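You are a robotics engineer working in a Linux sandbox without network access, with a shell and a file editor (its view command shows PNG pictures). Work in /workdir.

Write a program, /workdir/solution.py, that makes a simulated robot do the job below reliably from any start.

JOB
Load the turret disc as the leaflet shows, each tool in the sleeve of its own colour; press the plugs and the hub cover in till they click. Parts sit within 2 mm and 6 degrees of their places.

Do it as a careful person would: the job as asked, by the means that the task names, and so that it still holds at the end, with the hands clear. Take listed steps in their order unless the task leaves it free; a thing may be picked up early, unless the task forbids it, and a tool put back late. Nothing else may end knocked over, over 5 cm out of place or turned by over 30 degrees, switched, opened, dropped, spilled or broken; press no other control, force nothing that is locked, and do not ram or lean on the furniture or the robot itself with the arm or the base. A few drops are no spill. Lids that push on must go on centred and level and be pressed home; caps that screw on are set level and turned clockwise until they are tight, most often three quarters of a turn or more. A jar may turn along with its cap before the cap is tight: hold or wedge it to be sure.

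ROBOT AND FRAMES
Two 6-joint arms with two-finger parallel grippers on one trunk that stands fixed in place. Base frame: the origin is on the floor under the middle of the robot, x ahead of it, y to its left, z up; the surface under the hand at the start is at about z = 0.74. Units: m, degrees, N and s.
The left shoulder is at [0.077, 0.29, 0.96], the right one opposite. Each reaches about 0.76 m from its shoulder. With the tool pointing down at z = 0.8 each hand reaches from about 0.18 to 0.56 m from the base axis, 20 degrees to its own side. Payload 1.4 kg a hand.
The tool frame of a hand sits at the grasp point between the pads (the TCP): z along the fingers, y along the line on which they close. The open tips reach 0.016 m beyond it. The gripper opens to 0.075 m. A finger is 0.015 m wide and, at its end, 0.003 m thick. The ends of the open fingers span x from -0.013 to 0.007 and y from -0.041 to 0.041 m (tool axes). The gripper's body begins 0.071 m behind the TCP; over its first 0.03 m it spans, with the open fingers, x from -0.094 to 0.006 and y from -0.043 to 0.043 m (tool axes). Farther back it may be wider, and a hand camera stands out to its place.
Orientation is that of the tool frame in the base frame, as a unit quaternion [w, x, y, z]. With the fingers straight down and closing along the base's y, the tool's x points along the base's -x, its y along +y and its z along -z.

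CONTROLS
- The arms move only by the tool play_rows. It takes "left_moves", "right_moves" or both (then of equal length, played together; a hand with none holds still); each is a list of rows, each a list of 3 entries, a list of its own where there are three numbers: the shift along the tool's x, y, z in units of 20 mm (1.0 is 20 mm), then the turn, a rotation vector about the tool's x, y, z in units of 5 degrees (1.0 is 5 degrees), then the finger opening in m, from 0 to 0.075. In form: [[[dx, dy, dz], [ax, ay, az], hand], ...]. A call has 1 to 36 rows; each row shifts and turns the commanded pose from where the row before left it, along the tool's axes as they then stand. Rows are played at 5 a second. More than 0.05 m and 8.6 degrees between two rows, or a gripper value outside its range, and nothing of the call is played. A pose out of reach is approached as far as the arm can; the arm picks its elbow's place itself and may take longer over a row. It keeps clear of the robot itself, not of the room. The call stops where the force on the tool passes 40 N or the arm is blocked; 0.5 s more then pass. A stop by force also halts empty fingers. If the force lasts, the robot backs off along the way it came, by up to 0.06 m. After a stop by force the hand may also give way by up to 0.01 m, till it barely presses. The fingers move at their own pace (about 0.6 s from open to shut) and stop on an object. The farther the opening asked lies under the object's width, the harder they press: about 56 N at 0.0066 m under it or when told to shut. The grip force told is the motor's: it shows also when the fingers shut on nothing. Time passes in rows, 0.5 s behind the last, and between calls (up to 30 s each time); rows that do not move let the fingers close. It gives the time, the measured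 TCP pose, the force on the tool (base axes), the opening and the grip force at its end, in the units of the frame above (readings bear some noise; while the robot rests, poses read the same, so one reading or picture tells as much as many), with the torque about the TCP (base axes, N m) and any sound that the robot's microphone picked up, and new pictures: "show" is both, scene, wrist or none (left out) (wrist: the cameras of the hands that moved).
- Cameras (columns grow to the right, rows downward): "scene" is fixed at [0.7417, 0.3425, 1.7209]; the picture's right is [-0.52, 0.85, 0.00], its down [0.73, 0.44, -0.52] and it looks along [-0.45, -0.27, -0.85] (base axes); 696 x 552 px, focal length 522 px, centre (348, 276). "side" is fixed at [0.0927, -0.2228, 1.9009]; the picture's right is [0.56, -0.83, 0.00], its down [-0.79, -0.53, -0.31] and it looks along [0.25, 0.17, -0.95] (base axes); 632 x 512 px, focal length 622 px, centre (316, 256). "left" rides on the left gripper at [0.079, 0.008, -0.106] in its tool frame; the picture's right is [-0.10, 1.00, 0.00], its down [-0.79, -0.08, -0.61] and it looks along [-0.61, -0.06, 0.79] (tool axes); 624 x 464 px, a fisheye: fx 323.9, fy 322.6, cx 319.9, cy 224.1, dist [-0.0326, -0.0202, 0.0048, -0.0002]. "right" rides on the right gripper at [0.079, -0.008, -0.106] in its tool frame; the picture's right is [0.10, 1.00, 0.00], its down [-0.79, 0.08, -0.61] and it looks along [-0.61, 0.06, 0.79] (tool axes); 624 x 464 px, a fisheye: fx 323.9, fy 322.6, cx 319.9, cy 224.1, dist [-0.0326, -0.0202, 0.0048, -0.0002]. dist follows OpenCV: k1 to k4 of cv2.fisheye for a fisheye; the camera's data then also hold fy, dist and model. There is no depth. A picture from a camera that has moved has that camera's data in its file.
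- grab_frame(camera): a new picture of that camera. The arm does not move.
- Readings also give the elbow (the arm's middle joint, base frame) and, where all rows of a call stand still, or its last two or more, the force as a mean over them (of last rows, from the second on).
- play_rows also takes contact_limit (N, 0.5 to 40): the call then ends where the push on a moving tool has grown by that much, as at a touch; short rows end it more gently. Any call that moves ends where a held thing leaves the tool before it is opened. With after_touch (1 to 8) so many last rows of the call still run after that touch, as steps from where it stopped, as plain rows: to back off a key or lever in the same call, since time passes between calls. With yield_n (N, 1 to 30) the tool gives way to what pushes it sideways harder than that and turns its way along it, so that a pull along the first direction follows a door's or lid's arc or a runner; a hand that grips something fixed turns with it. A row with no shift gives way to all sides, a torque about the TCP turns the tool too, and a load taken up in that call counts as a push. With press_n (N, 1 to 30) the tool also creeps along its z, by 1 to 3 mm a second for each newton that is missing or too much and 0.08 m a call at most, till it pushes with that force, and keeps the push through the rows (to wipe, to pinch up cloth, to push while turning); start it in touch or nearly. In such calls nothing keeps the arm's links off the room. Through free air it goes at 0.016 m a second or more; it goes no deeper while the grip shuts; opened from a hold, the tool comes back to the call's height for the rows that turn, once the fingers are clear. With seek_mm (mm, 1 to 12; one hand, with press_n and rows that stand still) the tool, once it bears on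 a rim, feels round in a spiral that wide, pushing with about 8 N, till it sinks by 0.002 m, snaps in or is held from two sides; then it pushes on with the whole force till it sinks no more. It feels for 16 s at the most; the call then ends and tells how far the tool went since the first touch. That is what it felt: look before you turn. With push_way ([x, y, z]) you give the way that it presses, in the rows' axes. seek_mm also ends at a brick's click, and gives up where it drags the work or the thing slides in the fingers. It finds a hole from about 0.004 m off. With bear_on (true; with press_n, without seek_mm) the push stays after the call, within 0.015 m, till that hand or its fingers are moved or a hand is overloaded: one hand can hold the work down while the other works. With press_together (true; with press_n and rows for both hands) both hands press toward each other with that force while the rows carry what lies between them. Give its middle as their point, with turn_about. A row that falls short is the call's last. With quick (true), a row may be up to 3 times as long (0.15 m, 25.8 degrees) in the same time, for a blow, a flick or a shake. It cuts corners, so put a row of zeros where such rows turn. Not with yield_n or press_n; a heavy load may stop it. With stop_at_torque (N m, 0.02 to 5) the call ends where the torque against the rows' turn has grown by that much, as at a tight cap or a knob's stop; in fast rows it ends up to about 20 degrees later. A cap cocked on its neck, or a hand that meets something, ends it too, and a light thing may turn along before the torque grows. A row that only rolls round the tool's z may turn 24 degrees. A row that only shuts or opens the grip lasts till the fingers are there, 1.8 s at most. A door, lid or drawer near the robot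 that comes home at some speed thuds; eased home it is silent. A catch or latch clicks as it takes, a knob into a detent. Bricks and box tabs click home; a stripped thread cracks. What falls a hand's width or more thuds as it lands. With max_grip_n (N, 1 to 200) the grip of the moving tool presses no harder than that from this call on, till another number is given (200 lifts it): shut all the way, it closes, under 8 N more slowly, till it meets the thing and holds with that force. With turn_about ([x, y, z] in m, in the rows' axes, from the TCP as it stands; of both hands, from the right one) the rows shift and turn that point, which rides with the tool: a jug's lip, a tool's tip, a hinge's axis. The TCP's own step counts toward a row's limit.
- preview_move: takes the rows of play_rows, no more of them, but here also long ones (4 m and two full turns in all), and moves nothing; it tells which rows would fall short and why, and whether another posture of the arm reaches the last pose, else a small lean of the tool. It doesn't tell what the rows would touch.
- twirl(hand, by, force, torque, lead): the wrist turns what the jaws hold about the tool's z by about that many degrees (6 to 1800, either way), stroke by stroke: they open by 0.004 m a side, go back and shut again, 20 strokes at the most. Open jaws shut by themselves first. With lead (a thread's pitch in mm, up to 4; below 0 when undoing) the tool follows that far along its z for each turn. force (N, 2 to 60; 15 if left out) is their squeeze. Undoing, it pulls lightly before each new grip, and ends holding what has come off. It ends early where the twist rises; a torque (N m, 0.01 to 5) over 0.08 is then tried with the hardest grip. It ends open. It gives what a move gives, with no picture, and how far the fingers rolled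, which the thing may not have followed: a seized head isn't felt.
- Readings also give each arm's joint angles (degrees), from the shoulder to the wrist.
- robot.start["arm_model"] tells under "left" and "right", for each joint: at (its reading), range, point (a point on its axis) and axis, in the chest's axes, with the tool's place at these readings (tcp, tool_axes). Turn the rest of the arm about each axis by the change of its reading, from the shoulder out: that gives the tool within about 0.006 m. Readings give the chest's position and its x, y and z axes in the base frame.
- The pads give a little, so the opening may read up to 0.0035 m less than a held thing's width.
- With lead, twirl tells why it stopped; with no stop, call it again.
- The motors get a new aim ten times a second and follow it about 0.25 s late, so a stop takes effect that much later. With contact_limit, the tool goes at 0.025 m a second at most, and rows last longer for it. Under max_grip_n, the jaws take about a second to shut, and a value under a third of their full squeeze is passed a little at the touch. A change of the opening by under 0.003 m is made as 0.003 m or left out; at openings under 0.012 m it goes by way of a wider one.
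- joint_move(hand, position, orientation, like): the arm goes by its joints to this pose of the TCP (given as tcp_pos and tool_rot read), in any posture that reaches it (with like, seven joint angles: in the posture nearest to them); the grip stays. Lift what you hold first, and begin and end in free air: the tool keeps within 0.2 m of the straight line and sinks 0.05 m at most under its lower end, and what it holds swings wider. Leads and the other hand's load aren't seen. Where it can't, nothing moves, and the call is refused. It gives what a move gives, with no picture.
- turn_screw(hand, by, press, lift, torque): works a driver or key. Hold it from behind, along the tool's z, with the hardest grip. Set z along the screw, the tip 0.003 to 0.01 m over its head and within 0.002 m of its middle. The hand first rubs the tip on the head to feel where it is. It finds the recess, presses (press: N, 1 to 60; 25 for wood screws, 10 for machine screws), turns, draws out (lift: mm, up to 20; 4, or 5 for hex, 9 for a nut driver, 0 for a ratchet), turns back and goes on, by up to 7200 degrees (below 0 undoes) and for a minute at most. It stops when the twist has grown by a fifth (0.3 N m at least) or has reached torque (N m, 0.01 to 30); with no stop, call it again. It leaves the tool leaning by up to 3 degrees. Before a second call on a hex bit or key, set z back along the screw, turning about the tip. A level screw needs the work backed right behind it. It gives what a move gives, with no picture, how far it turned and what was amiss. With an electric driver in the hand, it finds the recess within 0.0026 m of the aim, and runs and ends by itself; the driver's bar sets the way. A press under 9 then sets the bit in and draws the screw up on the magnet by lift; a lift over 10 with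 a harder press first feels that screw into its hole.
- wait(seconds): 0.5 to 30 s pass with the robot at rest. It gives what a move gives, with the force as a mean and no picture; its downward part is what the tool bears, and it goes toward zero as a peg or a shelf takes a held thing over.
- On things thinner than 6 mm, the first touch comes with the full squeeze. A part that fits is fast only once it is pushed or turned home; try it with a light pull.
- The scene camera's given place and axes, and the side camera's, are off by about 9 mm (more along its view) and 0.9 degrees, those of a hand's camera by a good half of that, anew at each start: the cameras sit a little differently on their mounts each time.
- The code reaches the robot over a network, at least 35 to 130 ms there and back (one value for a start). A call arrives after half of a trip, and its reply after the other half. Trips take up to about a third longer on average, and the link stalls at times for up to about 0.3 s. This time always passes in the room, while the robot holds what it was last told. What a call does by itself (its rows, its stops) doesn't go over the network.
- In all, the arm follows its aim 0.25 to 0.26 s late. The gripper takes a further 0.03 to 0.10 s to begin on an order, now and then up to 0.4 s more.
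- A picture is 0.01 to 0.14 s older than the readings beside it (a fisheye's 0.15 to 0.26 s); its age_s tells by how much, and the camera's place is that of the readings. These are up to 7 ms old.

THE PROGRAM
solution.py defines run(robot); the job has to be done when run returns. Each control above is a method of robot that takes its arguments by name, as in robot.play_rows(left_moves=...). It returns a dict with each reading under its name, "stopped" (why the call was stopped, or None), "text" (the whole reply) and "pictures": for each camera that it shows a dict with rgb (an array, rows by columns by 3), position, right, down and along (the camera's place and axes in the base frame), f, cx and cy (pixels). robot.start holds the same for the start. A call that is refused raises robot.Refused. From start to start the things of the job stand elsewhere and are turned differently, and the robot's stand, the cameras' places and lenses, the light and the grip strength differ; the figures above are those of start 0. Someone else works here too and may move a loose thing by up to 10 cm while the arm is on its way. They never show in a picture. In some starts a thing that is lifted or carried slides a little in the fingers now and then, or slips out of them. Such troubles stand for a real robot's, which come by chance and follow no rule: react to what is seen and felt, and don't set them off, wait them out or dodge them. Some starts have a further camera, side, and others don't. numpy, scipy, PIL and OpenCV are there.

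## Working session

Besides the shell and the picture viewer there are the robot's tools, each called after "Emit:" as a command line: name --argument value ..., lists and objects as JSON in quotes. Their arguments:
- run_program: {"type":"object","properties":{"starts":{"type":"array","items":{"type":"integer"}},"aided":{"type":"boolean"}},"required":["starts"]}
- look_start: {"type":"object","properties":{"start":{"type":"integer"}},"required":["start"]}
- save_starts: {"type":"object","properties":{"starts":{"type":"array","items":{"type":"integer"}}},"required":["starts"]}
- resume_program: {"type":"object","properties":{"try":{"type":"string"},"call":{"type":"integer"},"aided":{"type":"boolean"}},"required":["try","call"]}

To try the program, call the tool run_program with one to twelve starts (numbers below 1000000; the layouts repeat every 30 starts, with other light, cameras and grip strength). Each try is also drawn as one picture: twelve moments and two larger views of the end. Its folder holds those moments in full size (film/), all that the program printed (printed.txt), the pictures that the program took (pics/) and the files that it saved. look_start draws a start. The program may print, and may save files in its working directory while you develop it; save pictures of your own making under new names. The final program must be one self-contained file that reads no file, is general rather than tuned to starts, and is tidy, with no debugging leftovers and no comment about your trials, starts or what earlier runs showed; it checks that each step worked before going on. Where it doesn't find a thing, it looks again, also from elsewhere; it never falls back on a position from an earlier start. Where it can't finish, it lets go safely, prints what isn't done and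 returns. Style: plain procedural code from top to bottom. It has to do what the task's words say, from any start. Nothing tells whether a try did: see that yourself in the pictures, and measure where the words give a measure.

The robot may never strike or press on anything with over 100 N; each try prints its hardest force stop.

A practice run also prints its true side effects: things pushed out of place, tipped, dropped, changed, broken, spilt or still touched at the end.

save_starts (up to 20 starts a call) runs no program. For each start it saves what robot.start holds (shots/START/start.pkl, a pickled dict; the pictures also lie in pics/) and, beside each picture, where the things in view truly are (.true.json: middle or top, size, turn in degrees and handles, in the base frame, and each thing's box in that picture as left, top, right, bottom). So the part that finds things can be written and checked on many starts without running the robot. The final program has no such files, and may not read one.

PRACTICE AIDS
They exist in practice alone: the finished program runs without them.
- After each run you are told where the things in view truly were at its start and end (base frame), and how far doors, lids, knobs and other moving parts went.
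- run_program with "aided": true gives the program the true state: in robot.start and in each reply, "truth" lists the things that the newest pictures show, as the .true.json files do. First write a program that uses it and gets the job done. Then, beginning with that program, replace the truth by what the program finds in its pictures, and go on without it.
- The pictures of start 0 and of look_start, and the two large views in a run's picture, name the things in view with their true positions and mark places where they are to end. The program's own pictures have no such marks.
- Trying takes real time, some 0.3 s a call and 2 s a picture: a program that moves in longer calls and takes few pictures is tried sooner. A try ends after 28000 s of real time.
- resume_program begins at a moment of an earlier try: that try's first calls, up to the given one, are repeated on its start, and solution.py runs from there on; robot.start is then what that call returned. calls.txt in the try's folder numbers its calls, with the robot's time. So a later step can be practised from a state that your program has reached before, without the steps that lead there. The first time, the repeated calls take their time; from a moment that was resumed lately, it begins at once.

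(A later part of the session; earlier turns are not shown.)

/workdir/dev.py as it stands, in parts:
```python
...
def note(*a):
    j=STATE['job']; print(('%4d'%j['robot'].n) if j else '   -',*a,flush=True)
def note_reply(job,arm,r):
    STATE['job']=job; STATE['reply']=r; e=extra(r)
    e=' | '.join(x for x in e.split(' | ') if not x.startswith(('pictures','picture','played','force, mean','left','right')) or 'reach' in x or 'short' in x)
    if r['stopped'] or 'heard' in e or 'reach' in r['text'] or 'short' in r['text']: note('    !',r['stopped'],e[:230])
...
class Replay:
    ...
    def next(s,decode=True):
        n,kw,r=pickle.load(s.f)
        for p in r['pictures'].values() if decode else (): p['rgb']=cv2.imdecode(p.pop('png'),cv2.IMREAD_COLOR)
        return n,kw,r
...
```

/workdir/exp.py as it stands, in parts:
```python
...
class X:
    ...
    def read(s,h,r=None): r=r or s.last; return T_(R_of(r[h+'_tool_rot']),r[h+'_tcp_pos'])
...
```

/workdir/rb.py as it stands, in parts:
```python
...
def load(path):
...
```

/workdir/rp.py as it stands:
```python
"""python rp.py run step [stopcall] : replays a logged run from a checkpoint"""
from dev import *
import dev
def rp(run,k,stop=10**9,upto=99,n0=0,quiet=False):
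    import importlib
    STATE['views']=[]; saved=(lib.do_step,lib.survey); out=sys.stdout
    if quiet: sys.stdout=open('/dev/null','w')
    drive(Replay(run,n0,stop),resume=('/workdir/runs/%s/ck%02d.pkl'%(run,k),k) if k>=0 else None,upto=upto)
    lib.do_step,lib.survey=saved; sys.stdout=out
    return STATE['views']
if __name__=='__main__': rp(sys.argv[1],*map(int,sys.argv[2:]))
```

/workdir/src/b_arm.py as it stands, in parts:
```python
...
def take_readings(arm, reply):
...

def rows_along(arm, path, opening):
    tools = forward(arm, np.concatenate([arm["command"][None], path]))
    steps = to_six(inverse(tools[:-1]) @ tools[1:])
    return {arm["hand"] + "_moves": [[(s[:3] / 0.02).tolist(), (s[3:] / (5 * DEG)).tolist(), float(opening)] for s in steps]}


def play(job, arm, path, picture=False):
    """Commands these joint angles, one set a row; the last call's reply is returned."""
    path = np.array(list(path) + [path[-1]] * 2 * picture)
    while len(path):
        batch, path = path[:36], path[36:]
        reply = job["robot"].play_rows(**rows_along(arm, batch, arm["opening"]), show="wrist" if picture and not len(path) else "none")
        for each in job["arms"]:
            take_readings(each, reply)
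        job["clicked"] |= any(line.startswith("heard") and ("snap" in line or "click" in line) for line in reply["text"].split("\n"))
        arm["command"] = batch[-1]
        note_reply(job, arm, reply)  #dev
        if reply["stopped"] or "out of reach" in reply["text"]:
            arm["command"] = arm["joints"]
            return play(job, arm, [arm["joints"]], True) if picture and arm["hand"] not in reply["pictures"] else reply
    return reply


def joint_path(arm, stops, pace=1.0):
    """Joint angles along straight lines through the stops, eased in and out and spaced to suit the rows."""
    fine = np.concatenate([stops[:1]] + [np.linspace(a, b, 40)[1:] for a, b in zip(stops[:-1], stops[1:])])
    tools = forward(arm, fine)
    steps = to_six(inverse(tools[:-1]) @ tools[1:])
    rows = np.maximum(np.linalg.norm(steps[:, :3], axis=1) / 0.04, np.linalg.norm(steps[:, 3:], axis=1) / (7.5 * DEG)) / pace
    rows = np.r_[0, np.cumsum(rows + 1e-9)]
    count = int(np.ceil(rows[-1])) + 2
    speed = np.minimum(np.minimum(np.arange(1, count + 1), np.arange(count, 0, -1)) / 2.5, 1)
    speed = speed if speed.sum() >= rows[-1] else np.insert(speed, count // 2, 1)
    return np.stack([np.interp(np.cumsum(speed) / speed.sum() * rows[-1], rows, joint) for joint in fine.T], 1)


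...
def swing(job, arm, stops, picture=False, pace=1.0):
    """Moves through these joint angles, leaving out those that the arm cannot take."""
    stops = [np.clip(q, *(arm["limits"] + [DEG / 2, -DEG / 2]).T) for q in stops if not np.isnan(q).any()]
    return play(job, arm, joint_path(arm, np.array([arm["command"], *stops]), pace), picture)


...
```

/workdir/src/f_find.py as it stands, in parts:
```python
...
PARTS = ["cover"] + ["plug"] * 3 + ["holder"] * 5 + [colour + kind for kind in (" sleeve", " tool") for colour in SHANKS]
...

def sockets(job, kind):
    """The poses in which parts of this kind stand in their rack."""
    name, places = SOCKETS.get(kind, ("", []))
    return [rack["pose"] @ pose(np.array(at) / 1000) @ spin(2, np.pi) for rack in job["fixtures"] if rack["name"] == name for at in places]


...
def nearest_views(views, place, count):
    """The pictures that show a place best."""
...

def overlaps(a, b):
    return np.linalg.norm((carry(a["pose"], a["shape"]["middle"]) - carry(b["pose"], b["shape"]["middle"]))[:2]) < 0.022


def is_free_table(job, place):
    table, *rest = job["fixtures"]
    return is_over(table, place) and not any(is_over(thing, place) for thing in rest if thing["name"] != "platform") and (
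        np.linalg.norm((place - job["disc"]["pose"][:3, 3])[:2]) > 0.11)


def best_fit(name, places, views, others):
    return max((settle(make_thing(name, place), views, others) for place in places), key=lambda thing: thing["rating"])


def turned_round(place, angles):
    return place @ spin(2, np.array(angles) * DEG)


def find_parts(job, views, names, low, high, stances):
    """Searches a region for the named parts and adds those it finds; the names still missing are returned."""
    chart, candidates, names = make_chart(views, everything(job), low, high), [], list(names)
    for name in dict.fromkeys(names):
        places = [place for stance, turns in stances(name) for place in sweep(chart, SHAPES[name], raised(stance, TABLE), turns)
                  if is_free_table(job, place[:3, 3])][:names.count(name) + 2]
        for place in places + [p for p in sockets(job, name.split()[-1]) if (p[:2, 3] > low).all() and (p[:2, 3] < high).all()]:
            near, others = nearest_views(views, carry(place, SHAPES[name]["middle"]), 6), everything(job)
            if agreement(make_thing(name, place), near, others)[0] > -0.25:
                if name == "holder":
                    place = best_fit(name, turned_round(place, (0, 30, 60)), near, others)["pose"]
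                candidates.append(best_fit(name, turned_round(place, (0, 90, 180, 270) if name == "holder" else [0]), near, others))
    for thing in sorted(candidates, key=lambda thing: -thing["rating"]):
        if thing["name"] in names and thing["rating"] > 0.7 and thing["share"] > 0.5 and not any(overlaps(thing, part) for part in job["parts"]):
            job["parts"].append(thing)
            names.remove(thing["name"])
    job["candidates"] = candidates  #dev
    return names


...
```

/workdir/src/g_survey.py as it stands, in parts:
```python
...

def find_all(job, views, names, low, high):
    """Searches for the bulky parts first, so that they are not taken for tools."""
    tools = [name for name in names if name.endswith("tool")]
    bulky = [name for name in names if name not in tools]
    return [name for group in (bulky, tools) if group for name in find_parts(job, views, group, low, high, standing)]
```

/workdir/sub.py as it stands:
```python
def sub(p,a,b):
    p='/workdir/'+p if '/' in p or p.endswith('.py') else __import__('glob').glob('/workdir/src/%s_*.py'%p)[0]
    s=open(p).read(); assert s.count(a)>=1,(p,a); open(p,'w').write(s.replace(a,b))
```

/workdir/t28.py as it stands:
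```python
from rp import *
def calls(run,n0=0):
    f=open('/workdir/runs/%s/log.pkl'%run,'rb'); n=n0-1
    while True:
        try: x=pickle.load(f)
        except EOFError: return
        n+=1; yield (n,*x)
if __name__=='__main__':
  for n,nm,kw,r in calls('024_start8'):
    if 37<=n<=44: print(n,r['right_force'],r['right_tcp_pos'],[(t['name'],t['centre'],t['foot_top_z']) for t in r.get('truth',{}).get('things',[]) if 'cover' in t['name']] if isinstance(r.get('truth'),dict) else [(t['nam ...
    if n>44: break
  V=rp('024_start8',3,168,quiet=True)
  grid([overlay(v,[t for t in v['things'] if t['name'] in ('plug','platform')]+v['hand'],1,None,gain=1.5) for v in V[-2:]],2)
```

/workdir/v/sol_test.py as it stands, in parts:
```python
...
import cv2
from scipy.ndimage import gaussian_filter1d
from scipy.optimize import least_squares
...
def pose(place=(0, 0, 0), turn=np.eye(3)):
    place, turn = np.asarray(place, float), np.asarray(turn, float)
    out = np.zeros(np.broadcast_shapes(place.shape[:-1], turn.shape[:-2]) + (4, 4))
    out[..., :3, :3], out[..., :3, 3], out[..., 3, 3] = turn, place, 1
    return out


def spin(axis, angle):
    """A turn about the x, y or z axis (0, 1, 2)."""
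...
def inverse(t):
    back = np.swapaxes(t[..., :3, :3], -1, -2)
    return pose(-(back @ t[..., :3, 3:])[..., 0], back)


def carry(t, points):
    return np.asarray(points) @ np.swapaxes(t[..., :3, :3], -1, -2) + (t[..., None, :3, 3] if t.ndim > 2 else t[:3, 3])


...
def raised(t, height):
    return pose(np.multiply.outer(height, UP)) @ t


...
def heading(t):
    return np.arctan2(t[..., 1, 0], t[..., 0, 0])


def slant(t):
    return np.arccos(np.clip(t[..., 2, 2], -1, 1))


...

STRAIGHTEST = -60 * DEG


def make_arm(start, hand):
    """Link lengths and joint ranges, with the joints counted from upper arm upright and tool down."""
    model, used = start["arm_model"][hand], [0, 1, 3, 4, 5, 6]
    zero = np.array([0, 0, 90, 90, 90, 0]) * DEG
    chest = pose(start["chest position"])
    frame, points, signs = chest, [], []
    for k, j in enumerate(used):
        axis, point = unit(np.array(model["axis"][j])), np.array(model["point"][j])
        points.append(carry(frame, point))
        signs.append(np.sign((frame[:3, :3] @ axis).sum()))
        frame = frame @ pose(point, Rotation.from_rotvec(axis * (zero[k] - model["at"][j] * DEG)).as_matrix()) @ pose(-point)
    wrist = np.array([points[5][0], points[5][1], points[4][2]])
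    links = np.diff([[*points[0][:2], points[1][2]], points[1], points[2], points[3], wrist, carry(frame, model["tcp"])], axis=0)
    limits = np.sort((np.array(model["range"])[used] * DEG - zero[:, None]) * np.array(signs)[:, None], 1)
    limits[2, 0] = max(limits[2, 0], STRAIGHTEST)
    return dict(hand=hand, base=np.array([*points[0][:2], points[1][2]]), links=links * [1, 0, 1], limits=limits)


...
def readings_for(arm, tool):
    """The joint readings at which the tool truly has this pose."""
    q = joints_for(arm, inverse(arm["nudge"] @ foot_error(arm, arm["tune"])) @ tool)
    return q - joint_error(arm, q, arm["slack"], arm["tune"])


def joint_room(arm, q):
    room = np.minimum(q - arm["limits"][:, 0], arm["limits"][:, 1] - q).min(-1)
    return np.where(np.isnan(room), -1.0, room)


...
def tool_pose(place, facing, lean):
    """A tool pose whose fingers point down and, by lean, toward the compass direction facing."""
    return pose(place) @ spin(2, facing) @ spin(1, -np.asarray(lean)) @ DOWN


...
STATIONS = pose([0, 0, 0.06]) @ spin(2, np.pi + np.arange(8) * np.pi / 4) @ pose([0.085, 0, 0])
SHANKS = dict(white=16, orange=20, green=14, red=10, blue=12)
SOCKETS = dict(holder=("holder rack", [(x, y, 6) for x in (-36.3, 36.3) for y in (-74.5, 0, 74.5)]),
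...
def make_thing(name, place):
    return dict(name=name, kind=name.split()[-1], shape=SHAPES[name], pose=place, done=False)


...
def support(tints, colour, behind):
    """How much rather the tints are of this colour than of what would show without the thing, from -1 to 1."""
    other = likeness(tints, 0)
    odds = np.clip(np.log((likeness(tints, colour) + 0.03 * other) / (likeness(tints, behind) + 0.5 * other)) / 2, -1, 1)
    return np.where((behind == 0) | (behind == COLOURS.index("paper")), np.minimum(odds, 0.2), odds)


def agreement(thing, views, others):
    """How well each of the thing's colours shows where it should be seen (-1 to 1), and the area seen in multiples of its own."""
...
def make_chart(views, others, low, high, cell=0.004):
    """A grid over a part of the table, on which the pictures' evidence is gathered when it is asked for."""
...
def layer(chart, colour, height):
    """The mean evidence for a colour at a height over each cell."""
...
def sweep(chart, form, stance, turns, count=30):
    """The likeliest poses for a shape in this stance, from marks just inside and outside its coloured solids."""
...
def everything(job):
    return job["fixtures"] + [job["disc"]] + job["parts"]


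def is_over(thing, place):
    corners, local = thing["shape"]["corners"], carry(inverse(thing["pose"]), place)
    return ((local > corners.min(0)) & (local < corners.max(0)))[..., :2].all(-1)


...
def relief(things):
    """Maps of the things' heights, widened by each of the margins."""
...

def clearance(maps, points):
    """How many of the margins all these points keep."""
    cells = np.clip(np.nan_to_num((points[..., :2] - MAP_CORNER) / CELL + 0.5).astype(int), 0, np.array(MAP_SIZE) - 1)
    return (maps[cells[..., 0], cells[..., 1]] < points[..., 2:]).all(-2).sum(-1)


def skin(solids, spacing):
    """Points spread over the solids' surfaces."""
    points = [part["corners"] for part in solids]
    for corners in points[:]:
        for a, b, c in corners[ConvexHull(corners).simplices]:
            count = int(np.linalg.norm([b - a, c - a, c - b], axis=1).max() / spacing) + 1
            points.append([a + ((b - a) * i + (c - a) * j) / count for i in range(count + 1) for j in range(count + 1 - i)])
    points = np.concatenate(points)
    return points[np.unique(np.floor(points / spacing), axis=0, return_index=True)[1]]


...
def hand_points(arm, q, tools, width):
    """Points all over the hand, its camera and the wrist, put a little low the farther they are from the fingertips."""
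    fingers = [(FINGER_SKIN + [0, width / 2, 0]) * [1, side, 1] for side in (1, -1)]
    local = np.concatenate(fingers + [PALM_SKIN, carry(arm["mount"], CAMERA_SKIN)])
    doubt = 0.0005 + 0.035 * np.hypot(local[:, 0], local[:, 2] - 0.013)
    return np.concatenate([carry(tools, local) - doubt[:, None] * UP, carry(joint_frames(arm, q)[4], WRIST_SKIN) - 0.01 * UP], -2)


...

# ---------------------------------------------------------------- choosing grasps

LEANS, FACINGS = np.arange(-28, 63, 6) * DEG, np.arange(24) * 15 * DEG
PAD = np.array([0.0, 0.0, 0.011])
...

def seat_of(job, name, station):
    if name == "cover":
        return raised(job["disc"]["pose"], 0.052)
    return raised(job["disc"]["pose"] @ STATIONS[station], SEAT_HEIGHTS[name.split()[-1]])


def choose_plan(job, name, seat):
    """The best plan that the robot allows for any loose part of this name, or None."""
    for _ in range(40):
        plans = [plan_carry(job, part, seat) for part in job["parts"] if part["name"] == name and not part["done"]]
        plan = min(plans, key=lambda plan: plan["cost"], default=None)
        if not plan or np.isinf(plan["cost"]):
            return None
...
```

Emit:
resume_program --try "025_start4" --call 112

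```text
start 4: the program ran to its end; ended at 248 s after 7 calls; force stops 0; side effects: none; picture: runs/026_start4/film.png
truly, at the start (base frame, m): tool holder middle [0.388, 0.396, 0.775], turned 51.0 degrees; red reducing sleeve middle [0.328, -0.376, 0.758], turned -95.0 degrees; spotting drill middle [0.547, -0.443, 0.786], turned -89.0 degrees; tool holder middle [0.634, 0.227, 0.775], turned 19.0 degrees; blue reducing sleeve middle [0.306, -0.257, 0.758], turned -110.0 degrees; twist drill middle [0.544, -0.281, 0.798], turned -89.0 degrees; tool holder middle [0.369, 0.054, 0.775], turned 76.0 degrees; green reducing sleeve middle [0.639, -0.287, 0.758], turned 155.0 degrees; reamer middle [0.546, -0.389, 0.794], turned -89.0 degrees; tool holder middle [0.36, 0.278, 0.775], turned 2.0 degrees; white reducing sleeve middle [0.564, -0.53, 0.758], turned -32.0 degrees; countersink middle [0.43, -0.372, 0.782], turned 158.0 degrees; tool holder middle [0.33, 0.192, 0.775], turned -102.0 degrees; orange reducing sleeve middle [0.425, -0.223, 0.758], turned -48.0 degrees; bar stop middle [0.402, -0.425, 0.778], turned 107.0 degrees; blanking plug middle [0.621, 0.132, 0.753], turned 149.0 degrees
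truly, at the end (base frame, m): tool holder middle [0.388, 0.396, 0.775], turned 51.0 degrees; red reducing sleeve middle [0.328, -0.376, 0.758], turned -95.0 degrees; spotting drill middle [0.547, -0.443, 0.786], turned -89.0 degrees; tool holder middle [0.634, 0.227, 0.775], turned 19.0 degrees; blue reducing sleeve middle [0.306, -0.257, 0.758], turned -110.0 degrees; twist drill middle [0.544, -0.281, 0.798], turned -89.0 degrees; tool holder middle [0.369, 0.054, 0.775], turned 76.0 degrees; green reducing sleeve middle [0.639, -0.287, 0.758], turned 155.0 degrees; reamer middle [0.546, -0.389, 0.794], turned -89.0 degrees; tool holder middle [0.36, 0.278, 0.775], turned 2.0 degrees; white reducing sleeve middle [0.564, -0.53, 0.758], turned -32.0 degrees; countersink middle [0.43, -0.372, 0.782], turned 158.0 degrees; tool holder middle [0.33, 0.192, 0.775], turned -102.0 degrees; orange reducing sleeve middle [0.425, -0.223, 0.758], turned -48.0 degrees; bar stop middle [0.402, -0.425, 0.778], turned 107.0 degrees; blanking plug middle [0.48, -0.135, 0.802], turned 119.0 degrees
start [0.4079, 0.0035, 0.8282] [0.288, 0.241, 0.921, -0.102] [40.9, 28.4, 0.0, 110.0, 6.3, 93.8, 10.3] [-3.1, 3.5, 4.0] 0.0207 242.0 stopped in row 20 (left hand): the arm was blocked; the commanded pose is now the measured one heard: snap | stops so far: 2 | stopped in row 20 (left hand): the arm was blocked; the commanded pose is now the measured one
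jm [0.4087, 0.0047, 0.8294] [0.288, 0.241, 0.921, -0.101] [40.7, 28.2, 0.0, 109.9, 6.6, 94.0, 10.2] [-2.0, 2.1, -0.6] 0.0207 242.8 None stops so far: 2
jm [0.4091, 0.0052, 0.8295] [0.288, 0.241, 0.921, -0.101] [40.6, 28.2, 0.0, 109.9, 6.6, 93.9, 10.1] [-1.2, 0.0, -0.4] 0.0207 243.6 None stops so far: 2
open [0.4088, 0.0048, 0.8294] [0.288, 0.241, 0.921, -0.101] [40.7, 28.2, 0.0, 109.9, 6.6, 94.0, 10.2] [0.7, 0.4, -0.6] 0.0305 244.5 None stops so far: 2
up40 [0.4082, 0.0054, 0.8646] [0.286, 0.241, 0.922, -0.099] [40.7, 24.3, 0.0, 106.4, 14.3, 94.0, 10.2] [2.3, -2.6, -1.7] 0.0305 245.9 None stops so far: 2
jm [0.4078, 0.0057, 0.8639] [0.284, 0.241, 0.923, -0.098] [40.7, 24.4, 0.0, 106.4, 14.3, 94.0, 10.2] [-0.3, 0.6, 1.0] 0.0305 246.7 None stops so far: 2
jm [0.408, 0.0058, 0.864] [0.285, 0.24, 0.923, -0.099] [40.7, 24.4, 0.0, 106.4, 14.3, 94.0, 10.2] [0.5, 0.6, -0.1] 0.0305 247.5 None stops so far: 2
still [0.408, 0.0058, 0.864] [0.285, 0.24, 0.923, -0.099] [40.7, 24.4, 0.0, 106.4, 14.3, 94.0, 10.2] [0.7, -0.4, 0.7] 0.0305 248.3 None stops so far: 2
```

```bash
cd /workdir; cp -r src v/src_025; cat > t32.py <<'E'
from sub import sub
# --- a: two sets of limits
sub('a','''STRAIGHTEST = -60 * DEG
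''','''# How near to straight the elbow may be planned, and how near it may be commanded when the arm trails.
STRAIGHTEST, STRAIGHTEST_COMMAND = -60 * DEG, -69 * DEG
''')
sub('a','''    limits[2, 0] = max(limits[2, 0], STRAIGHTEST)
    return dict(hand=hand, base=np.array([*points[0][:2], points[1][2]]), links=links * [1, 0, 1], limits=limits)''',
'''    commands = limits + [DEG / 2, -DEG / 2]
    limits[2, 0], commands[2, 0] = STRAIGHTEST, STRAIGHTEST_COMMAND
    return dict(hand=hand, base=np.array([*points[0][:2], points[1][2]]), links=links * [1, 0, 1], limits=limits, commands=commands)''')
sub('b','*(arm["limits"] + [DEG / 2, -DEG / 2]).T)','*arm["commands"].T)')
s=open('src/b_arm.py').read(); i=s.index('def play('); j=s.index('def joint_path')
s=s[:i]+'''def come_to_rest(job, arm, reply):
    """After a call was cut short, makes the pose that the hand has got to its commanded pose."""
    hand = arm["hand"]
    arm["command"], arm["trail"] = arm["joints"], np.zeros(6)
    try:
        job["robot"].joint_move(hand=hand, position=reply[hand + "_tcp_pos"], orientation=reply[hand + "_tool_rot"],
                                like=reply[hand + "_joint angles"])
    except job["robot"].Refused:
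        job["robot"].wait(seconds=0.5)


def play(job, arm, path, picture=False):
    """Commands these joint angles, one set a row, and returns the last reply. Raises Dropped if the hand has lost its load."""
    path = np.array(list(path) + [path[-1]] * 2 * picture)
    while len(path):
        batch, path = path[:36], path[36:]
        reply = job["robot"].play_rows(**rows_along(arm, batch, arm["opening"]), show="wrist" if picture and not len(path) else "none")
        for each in job["arms"]:
            take_readings(each, reply)
        job["clicked"] |= any(line.startswith("heard") and ("snap" in line or "click" in line) for line in reply["text"].split("\\n"))
        arm["command"] = batch[-1]
        note_reply(job, arm, reply)  #dev
        cut_short = reply["stopped"] or "out of reach" in reply["text"]
        if cut_short:
            come_to_rest(job, arm, reply)
        if arm["held"] and arm["width"] < arm["held_width"] / 2:
            raise Dropped
        if cut_short:
            return play(job, arm, [arm["command"]], True) if picture and len(batch) > 3 else reply
    return reply


'''+s[j:]
s=s.replace('''def rows_along(''','''class Dropped(Exception):
    """The held part has left the hand."""


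def rows_along(''')
open('src/b_arm.py','w').write(s)
E
python t32.py; python - <<'E'
import sys; sys.path.insert(0,'/workdir')
from t28 import *
for n,nm,kw,r in calls('025_start8'):
    if n==481: print(r['pictures'].keys(), kw['show'])
    if n>481: break
V=rp('025_start0',16,640,quiet=True) if 0 else None
E
```

```text
dict_keys(['left']) wrist
```

```bash
cd /workdir; cat > t32.py <<'E'
from sub import sub
sub('b','if picture and len(batch) > 3 else reply','if picture and arm["hand"] not in reply["pictures"] else reply')
# --- c: centre of mass
sub('c','''                middle=middle, radius=np.linalg.norm(hull.points - middle, axis=1).max(), pieces=piece, faces=faces[edge],''',
'''                middle=middle, radius=np.linalg.norm(hull.points - middle, axis=1).max(), volume=hull.volume, pieces=piece, faces=faces[edge],''')
sub('c','''                middles=np.array([s["middle"] for s in solids]), radii''','''                balance=np.average([s["middle"] for s in solids], 0, [s["volume"] for s in solids]),
                middles=np.array([s["middle"] for s in solids]), radii''')
E
python t32.py
cat > src/h_plan.py <<'E'


# ---------------------------------------------------------------- choosing grasps

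LEANS, FACINGS = np.arange(-172, 183, 6) * DEG, np.arange(24) * 15 * DEG
PAD = np.array([0.0, 0.0, 0.011])
# In mm: how wide a part is where it is held, how deep it goes into its seat,
# and at what height on it the fingertips end when they come from its top and from its foot.
HOLDS = {"cover": (54, 8, 13, 17), "plug": (22, 12, 17, 10), "holder": (44, 36, 43, 60), "sleeve": (32, 26, 27.5, 34),
         "white tool": (28, 37, 57, 73), "orange tool": (28, 37, 57, 73), "green tool": (14, 37, 48, 55),
         "red tool": (10, 37, 48, 55), "blue tool": (12, 37, 50, 55)}
GAPS = (0.008, 0.0045)
TIGHTNESS = np.array([np.inf, 16, 8, 3, 1, 0.3, 0])
FINGERTIP = FINGERS[1]["solids"][0]["corners"]


def hold_of(part):
    return dict(zip(("width", "depth", "from top", "from foot"), np.array(HOLDS.get(part["name"]) or HOLDS[part["kind"]]) / 1000))


def lift_of(part):
    """How far a part must rise to be free of the table or of a bore."""
    return 0.012 + hold_of(part)["depth"] * (part["pose"][2, 3] > TABLE + 0.002 and slant(part["pose"]) < 0.5)


def heights(places, points):
    return carry(places, points)[..., 2]


def grasps(part, place):
    """Tool poses round a part at a place, by their lean and facing in the part's axes; the fingertips stay off its support."""
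    tools, hold = tool_pose((0, 0, 0), FACINGS, LEANS[:, None]) @ pose(-PAD), hold_of(part)
    tips = heights(tools, FINGERTIP)
    tools = place @ raised(tools, np.where(np.abs(LEANS[:, None]) < np.pi / 2, hold["from top"] - tips.min(-1), hold["from foot"] - tips.max(-1)))
    return raised(tools, np.maximum(0, heights(place, part["shape"]["corners"]).min() + 0.002 - heights(tools, FINGERTIP).min(-1)))


def trouble(job, maps, part, place, gap, lift, care):
    """By arm, lean and facing, how awkward it is to hold the part at this place with the fingers so far open and to rise from there."""
    tools, costs = grasps(part, place), np.full((2, len(LEANS), len(FACINGS)), np.inf)
    lean = np.arccos(np.clip(-tools[..., 2, 2], -1, 1))
    usable = (lean < 66 * DEG) & (np.abs(tools[..., 2, 1]) < 0.1)
    tools, habit = tools[usable], (care * (lean / (22 * DEG)) ** 2 + ((lean * np.sign(tools[..., 2, 0]) + 12 * DEG) / (32 * DEG)) ** 2)[usable]
    for arm, cost in zip(job["arms"], costs):
        q = readings_for(arm, tools)
        room = np.minimum(joint_room(arm, q), joint_room(arm, readings_for(arm, raised(tools, lift))))
        fits = room > 3 * DEG
        level = np.zeros(room.shape, int)
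        level[fits] = clearance(maps, hand_points(arm, q[fits], tools[fits], hold_of(part)["width"] + 2 * gap))
        posture = (q[..., 4] / (40 * DEG)) ** 2 + (q[..., 5] / (130 * DEG)) ** 2 + 3 * np.exp(-room / (5 * DEG))
        cost[usable] = np.where(fits, TIGHTNESS[level] + habit + posture, np.inf)
    return costs


def pairings(part, here, there):
    """Adds the costs at both ends of a carry, by arm, lean, facing and the turn given to the part on the way."""
    index = np.arange(len(FACINGS))
    total = here[..., None] + there[..., (index[:, None] + index) % len(index)]
    return total + np.where((index % 6 > 0) & (part["kind"] == "holder"), np.inf, 0)[:, None]


def cheapest(job, part, total, goal, gaps, staged):
    arm, lean, facing, turn = np.unravel_index(total.argmin(), total.shape)
    return dict(cost=total.min(), part=part, arm=job["arms"][arm], grasp=inverse(part["pose"]) @ grasps(part, part["pose"])[lean, facing],
                gap=gaps[arm, lean, facing], goal=goal @ spin(2, FACINGS[turn]), staged=staged, choice=(arm, lean, facing))


def picking_costs(job, maps, part):
    """The costs of taking a part from where it is, and the finger gaps that go with them."""
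    costs = np.array([trouble(job, maps, part, part["pose"], gap, lift_of(part), 0.3) + k for k, gap in enumerate(GAPS)])
    return costs.min(0) + part.get("refused", 0), np.array(GAPS)[costs.argmin(0)]


def free_spots(job, maps, count, wanted=0.07):
    """Roomy places on the table, spread out and best near the robot."""
    places = np.dstack([*np.mgrid[:MAP_SIZE[0], :MAP_SIZE[1]], 0 * maps[..., 0]]) * CELL + [*MAP_CORNER, TABLE]
    free = (maps[..., 0] < TABLE + 0.001) & is_over(job["fixtures"][0], places)
    room, places = cv2.distanceTransform(free.astype(np.uint8), cv2.DIST_L2, 5)[::5, ::5] * CELL, places[::5, ::5]
    away = np.linalg.norm(places - job["disc"]["pose"][:3, 3] + [0.1, 0, 0], axis=2)
    worth, spots = np.where(room > 0.032, np.minimum(room, wanted) - 0.15 * away, -9), []
    while len(spots) < count and worth.max() > -9:
        spots.append(places[np.unravel_index(worth.argmax(), worth.shape)])
        worth[np.linalg.norm(places - spots[-1], axis=2) < 0.05] = -9
    return [pose(spot) for spot in spots]


def tipped(part, spot, heading_, tilt):
    """The pose in which a part touches the table at this tilt, with its middle over a spot."""
    turn = spin(2, heading_) @ spin(1, tilt) @ pose(-part["shape"]["middle"])
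    return spot @ raised(turn, -heights(turn, part["shape"]["corners"]).min())


def plan_carry(job, part, seat):
    """The best way to bring a part to its seat: at once or, where that is much easier, by way of a free spot on the table.

    A part that cannot be stood up in one go is first tipped over toward upright."""
    maps = relief([thing for thing in everything(job) if thing is not part])
    here, gaps = picking_costs(job, maps, part)
    there = trouble(job, maps, part, seat, GAPS[1], hold_of(part)["depth"] + 0.015, 1.5 if part["kind"] in ("plug", "cover") else 1)
    there[:, np.abs(LEANS) > np.pi / 2] = np.inf
    turns = 1 if part["kind"] == "holder" else len(FACINGS)
    plans = [cheapest(job, part, pairings(part, here, there)[..., :turns], seat, gaps, False)]
    detour = 15 if hold_of(part)["width"] < 0.015 else 3
    for spot in free_spots(job, maps, 14) if not plans[0]["cost"] < here.min() + there.min() + detour + 1 else ():
        midway = trouble(job, maps, part, spot, GAPS[0], 0.012, 0.3)
        onward = [pairings(part, np.roll(midway, -k, -1), there)[..., :turns].min() for k in range(len(FACINGS))]
        plans.append(cheapest(job, part, pairings(part, here, midway) + onward + detour, spot, gaps, True))
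    for spot in free_spots(job, maps, 8, 0.1) if slant(part["pose"]) > 100 * DEG else ():
        for place in (tipped(part, spot, angle, slant(part["pose"]) - 68 * DEG) for angle in FACINGS[::2]):
            plans.append(cheapest(job, part, pairings(part, here, trouble(job, maps, part, place, GAPS[0], 0.012, 0.3)) + 30, place, gaps, True))
    return min(plans, key=lambda plan: plan["cost"])
E
python - <<'E'
s=open('/workdir/v/src_025/h_plan.py').read(); j=s.index('\n\n# ---------------------------------------------------------------- choosing grasps')
room=s[:j]
i=room.index('def skin(')
open('/workdir/src/e_room.py','w').write(room.rstrip('\n')+'\n')
E
git --version 2>/dev/null; ls src; tail -5 src/e_room.py
```

```text
__pycache__
a_math.py
b_arm.py
c_shapes.py
d_vision.py
e_calib.py
e_room.py
f_find.py
g_survey.py
h_plan.py
i_move.py
j_look.py
k_handle.py
l_job.py
    x, y, _ = (tools[:, :3, 3] - arm["base"]).T
    about = pose(tools[:, :3, 3]) @ spin(2, np.arctan2(y, x))
    q = readings_for(arm, about[:, None] @ spin(1, -np.arange(0, 50, 0.25) * DEG) @ (inverse(about) @ tools)[:, None])
    fits = joint_room(arm, q) > DEG
    return np.where(fits.any(1)[:, None], q[np.arange(len(q)), fits.argmax(1)], np.nan)
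```

```bash
cd /workdir; cat > t32.py <<'E'
from sub import sub
sub('a','from scipy.ndimage import gaussian_filter1d','from scipy.ndimage import gaussian_filter, gaussian_filter1d, maximum_filter')
sub('e_room.py'.replace('e_room.py','src/e_room.py'),'''def clearance(maps, points):
    """How many of the margins all these points keep."""
    cells = np.clip(np.nan_to_num((points[..., :2] - MAP_CORNER) / CELL + 0.5).astype(int), 0, np.array(MAP_SIZE) - 1)
    return (maps[cells[..., 0], cells[..., 1]] < points[..., 2:]).all(-2).sum(-1)
''','''def under(maps, points):
    cells = np.clip(np.nan_to_num((points[..., :2] - MAP_CORNER) / CELL + 0.5).astype(int), 0, np.array(MAP_SIZE) - 1)
    return maps[cells[..., 0], cells[..., 1]]


def clearance(maps, points):
    """How many of the margins all these points keep."""
    return (under(maps, points) < points[..., 2:]).all(-2).sum(-1)
''')
s=open('src/f_find.py').read(); i=s.index('def find_parts(')
s=s[:i]+'''def is_likely(thing):
    return thing["rating"] > 0.7 and thing["share"] > 0.5


def standing_candidates(job, chart, views, name, count):
    """Rated guesses at parts of one name that stand upright on the table, in a rack or in a seat."""
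    turns = np.arange(0, 90, 30) * DEG if name == "holder" else [0.0]
    places = [place for place in sweep(chart, SHAPES[name], pose([0, 0, TABLE]), turns) if is_free_table(job, place[:3, 3])][:count + 2]
    low, high = chart["grid"][0, 0, :2], chart["grid"][-1, -1, :2]
    for place in places + [p for p in sockets(job, name) if (p[:2, 3] > low).all() and (p[:2, 3] < high).all()]:
        near, others = nearest_views(views, carry(place, SHAPES[name]["middle"]), 6), everything(job)
        if agreement(make_thing(name, place), near, others)[0] > -0.25:
            if name == "holder":
                place = best_fit(name, turned_round(place, (0, 30, 60)), near, others)["pose"]
            yield best_fit(name, turned_round(place, (0, 90, 180, 270) if name == "holder" else [0]), near, others)


TUMBLES = np.concatenate([spin(2, np.arange(count) * 2 * np.pi / count) @ spin(1, tilt * DEG)
                          for tilt, count in ((0, 1), (22, 8), (45, 14), (67, 20), (87, 30), (110, 20), (135, 14), (158, 8), (180, 1))])


def colour_peaks(chart, colour, size, count):
    """The points in space at which a patch of this colour and size is likeliest."""
    levels = np.arange(round(TABLE / 0.006) + 1, round(TABLE / 0.006) + 20) * 0.006
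    cube = gaussian_filter(np.dstack([layer(chart, colour, level) for level in levels]), size / 4 / np.array([chart["cell"], chart["cell"], 0.006]))
    peaks = sorted(np.argwhere((cube == maximum_filter(cube, 7)) & (cube > 0.1)), key=lambda peak: -cube[tuple(peak)])
    return [chart["grid"][i, j] + levels[k] * UP for i, j, k in peaks[:count]]


def gap_under(form, places, ground):
    """How high a shape floats at these poses; what stands well above a point of it counts as a wall beside it."""
    points = carry(places, form["points"])
    gaps = points[..., 2] - under(ground, points)
    return np.where(gaps > -0.007, gaps, points[..., 2] - TABLE).min(-1)


def rested(thing, ground):
    """Rolls a thing level and lets it sink or rock a little till it rests on what is under it."""
    form, turn = thing["shape"], thing["pose"][:3, :3]
    bearing, tilt = np.arctan2(turn[1, 2], turn[0, 2]), slant(thing["pose"])
    roll = heading(inverse(spin(2, bearing) @ spin(1, tilt)) @ thing["pose"]) * (thing["kind"] == "holder")
    roll = np.round(roll / (np.pi / 2)) * np.pi / 2 if np.sin(tilt) > 0.5 else roll
    places = pose(carry(thing["pose"], form["balance"])) @ spin(2, bearing) @ spin(1, tilt + np.linspace(-7, 7, 57) * DEG) @ spin(2, roll) @ pose(-form["balance"])
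    gaps = gap_under(form, places, ground)
    best = gaps.argmax()
    thing["pose"] = raised(places[best], -gaps[best]) if abs(gaps[best]) < 0.006 and 0 < best < 56 else places[28]
    return thing


def fallen_candidates(job, chart, views, name, count):
    """Rated guesses at parts of one name that lie or lean in any way."""
    form, others = SHAPES[name], everything(job)
    ground = cv2.erode(relief(others)[..., 0], np.ones((3, 3)))
    colour = next(part["colour"] for part in form["solids"] if COLOURS[part["colour"]] not in form["unmarked"])
    marked = np.concatenate([part["corners"] for part in form["solids"] if part["colour"] == colour])
    for peak in colour_peaks(chart, colour, np.ptp(marked[:, 0]), count + 2):
        near, places = nearest_views(views, peak, 5), pose(peak) @ TUMBLES @ pose(-(marked.min(0) + marked.max(0)) / 2)
        gaps = gap_under(form, places, ground)
        things = [make_thing(name, place) for place in raised(places, -gaps)[np.abs(gaps) < 0.014]]
        for thing in sorted(things, key=lambda thing: -agreement(thing, near[-3:], others)[0])[:5]:
            for reach in (14, 6):
                fit([thing], near, others, [0.008, 0.008, 0.004, 0.2, 0.2, 0.2], reach, pose(carry(thing["pose"], form["middle"])), 1.2)
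            yield best_fit(name, turned_round(rested(thing, ground)["pose"], (0, 90, 180, 270) if name == "holder" else [0]), near, others)


def missing_parts(job):
    names = list(PARTS)
    for part in job["parts"]:
        names.remove(part["name"])
    return names


def find_parts(job, views, low, high):
    """Searches a region for the parts that are missing: the bulky ones first, so that they are not taken for tools."""
    for guess in (standing_candidates, fallen_candidates):
        for tools in (False, True):
            names = [name for name in missing_parts(job) if name.endswith("tool") == tools]
            chart = names and make_chart(views, everything(job), low, high)
            candidates = [thing for name in dict.fromkeys(names) for thing in guess(job, chart, views, name, names.count(name))]
            job.setdefault("candidates", []).extend(candidates)  #dev
            for thing in sorted(filter(is_likely, candidates), key=lambda thing: -thing["rating"]):
                if thing["name"] in missing_parts(job) and not any(overlaps(thing, part) for part in job["parts"]):
                    job["parts"].append(thing)
                    note("  found", thing["name"], mm(thing["pose"][:3, 3]), "tilt %.0f rating %.2f share %.2f" % (slant(thing["pose"]) / DEG, thing["rating"], thing["share"])) if len(names) < 5 else 0  #dev
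'''
s=s.replace('''def sockets(job, kind):
    """The poses in which parts of this kind stand in their rack."""
    name, places = SOCKETS.get(kind, ("", []))
    return [rack["pose"] @ pose(np.array(at) / 1000) @ spin(2, np.pi) for rack in job["fixtures"] if rack["name"] == name for at in places]
''','''def seat_of(job, name, station):
    place = job["disc"]["pose"] @ (pose([0, 0, 0.06]) if station is None else STATIONS[station])
    return raised(place, SEAT_HEIGHTS[name.split()[-1]])


def sockets(job, name):
    """The poses in which a part of this name may stand in its rack or in the seat that is being filled."""
    rack_name, places = SOCKETS.get(name.split()[-1], ("", []))
    racks = [rack["pose"] for rack in job["fixtures"] if rack["name"] == rack_name]
    seats = [seat_of(job, *job["step"])] if job["step"] and job["step"][0] == name else []
    return [rack @ pose(np.array(at) / 1000) @ spin(2, np.pi) for rack in racks for at in places] + seats
''')
s=s.replace('''def overlaps(a, b):
    return np.linalg.norm((carry(a["pose"], a["shape"]["middle"]) - carry(b["pose"], b["shape"]["middle"]))[:2]) < 0.022
''','''def overlaps(a, b):
    offset = carry(a["pose"], a["shape"]["middle"]) - carry(b["pose"], b["shape"]["middle"])
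    return np.linalg.norm(offset[:2]) < 0.022 and not b["done"]
''')
open('src/f_find.py','w').write(s)
sub('c','''SHANKS = dict''','''SEAT_HEIGHTS = dict(cover=-0.008, plug=-0.012, holder=-0.036, sleeve=0.008, tool=0.0065)
SHANKS = dict''')
s=open('src/g_survey.py').read(); i=s.index('\n\ndef find_all(')
open('src/g_survey.py','w').write(s[:i])
E
python t32.py; tail -5 src/g_survey.py
```

```text
    calibrate(job)
    for view in views:
        place_view(view, modelled_tool(view["arm"], view["joints"], view["slack"], view["arm"]["tune"]))
    find_fixtures(job, views)
    return True
```

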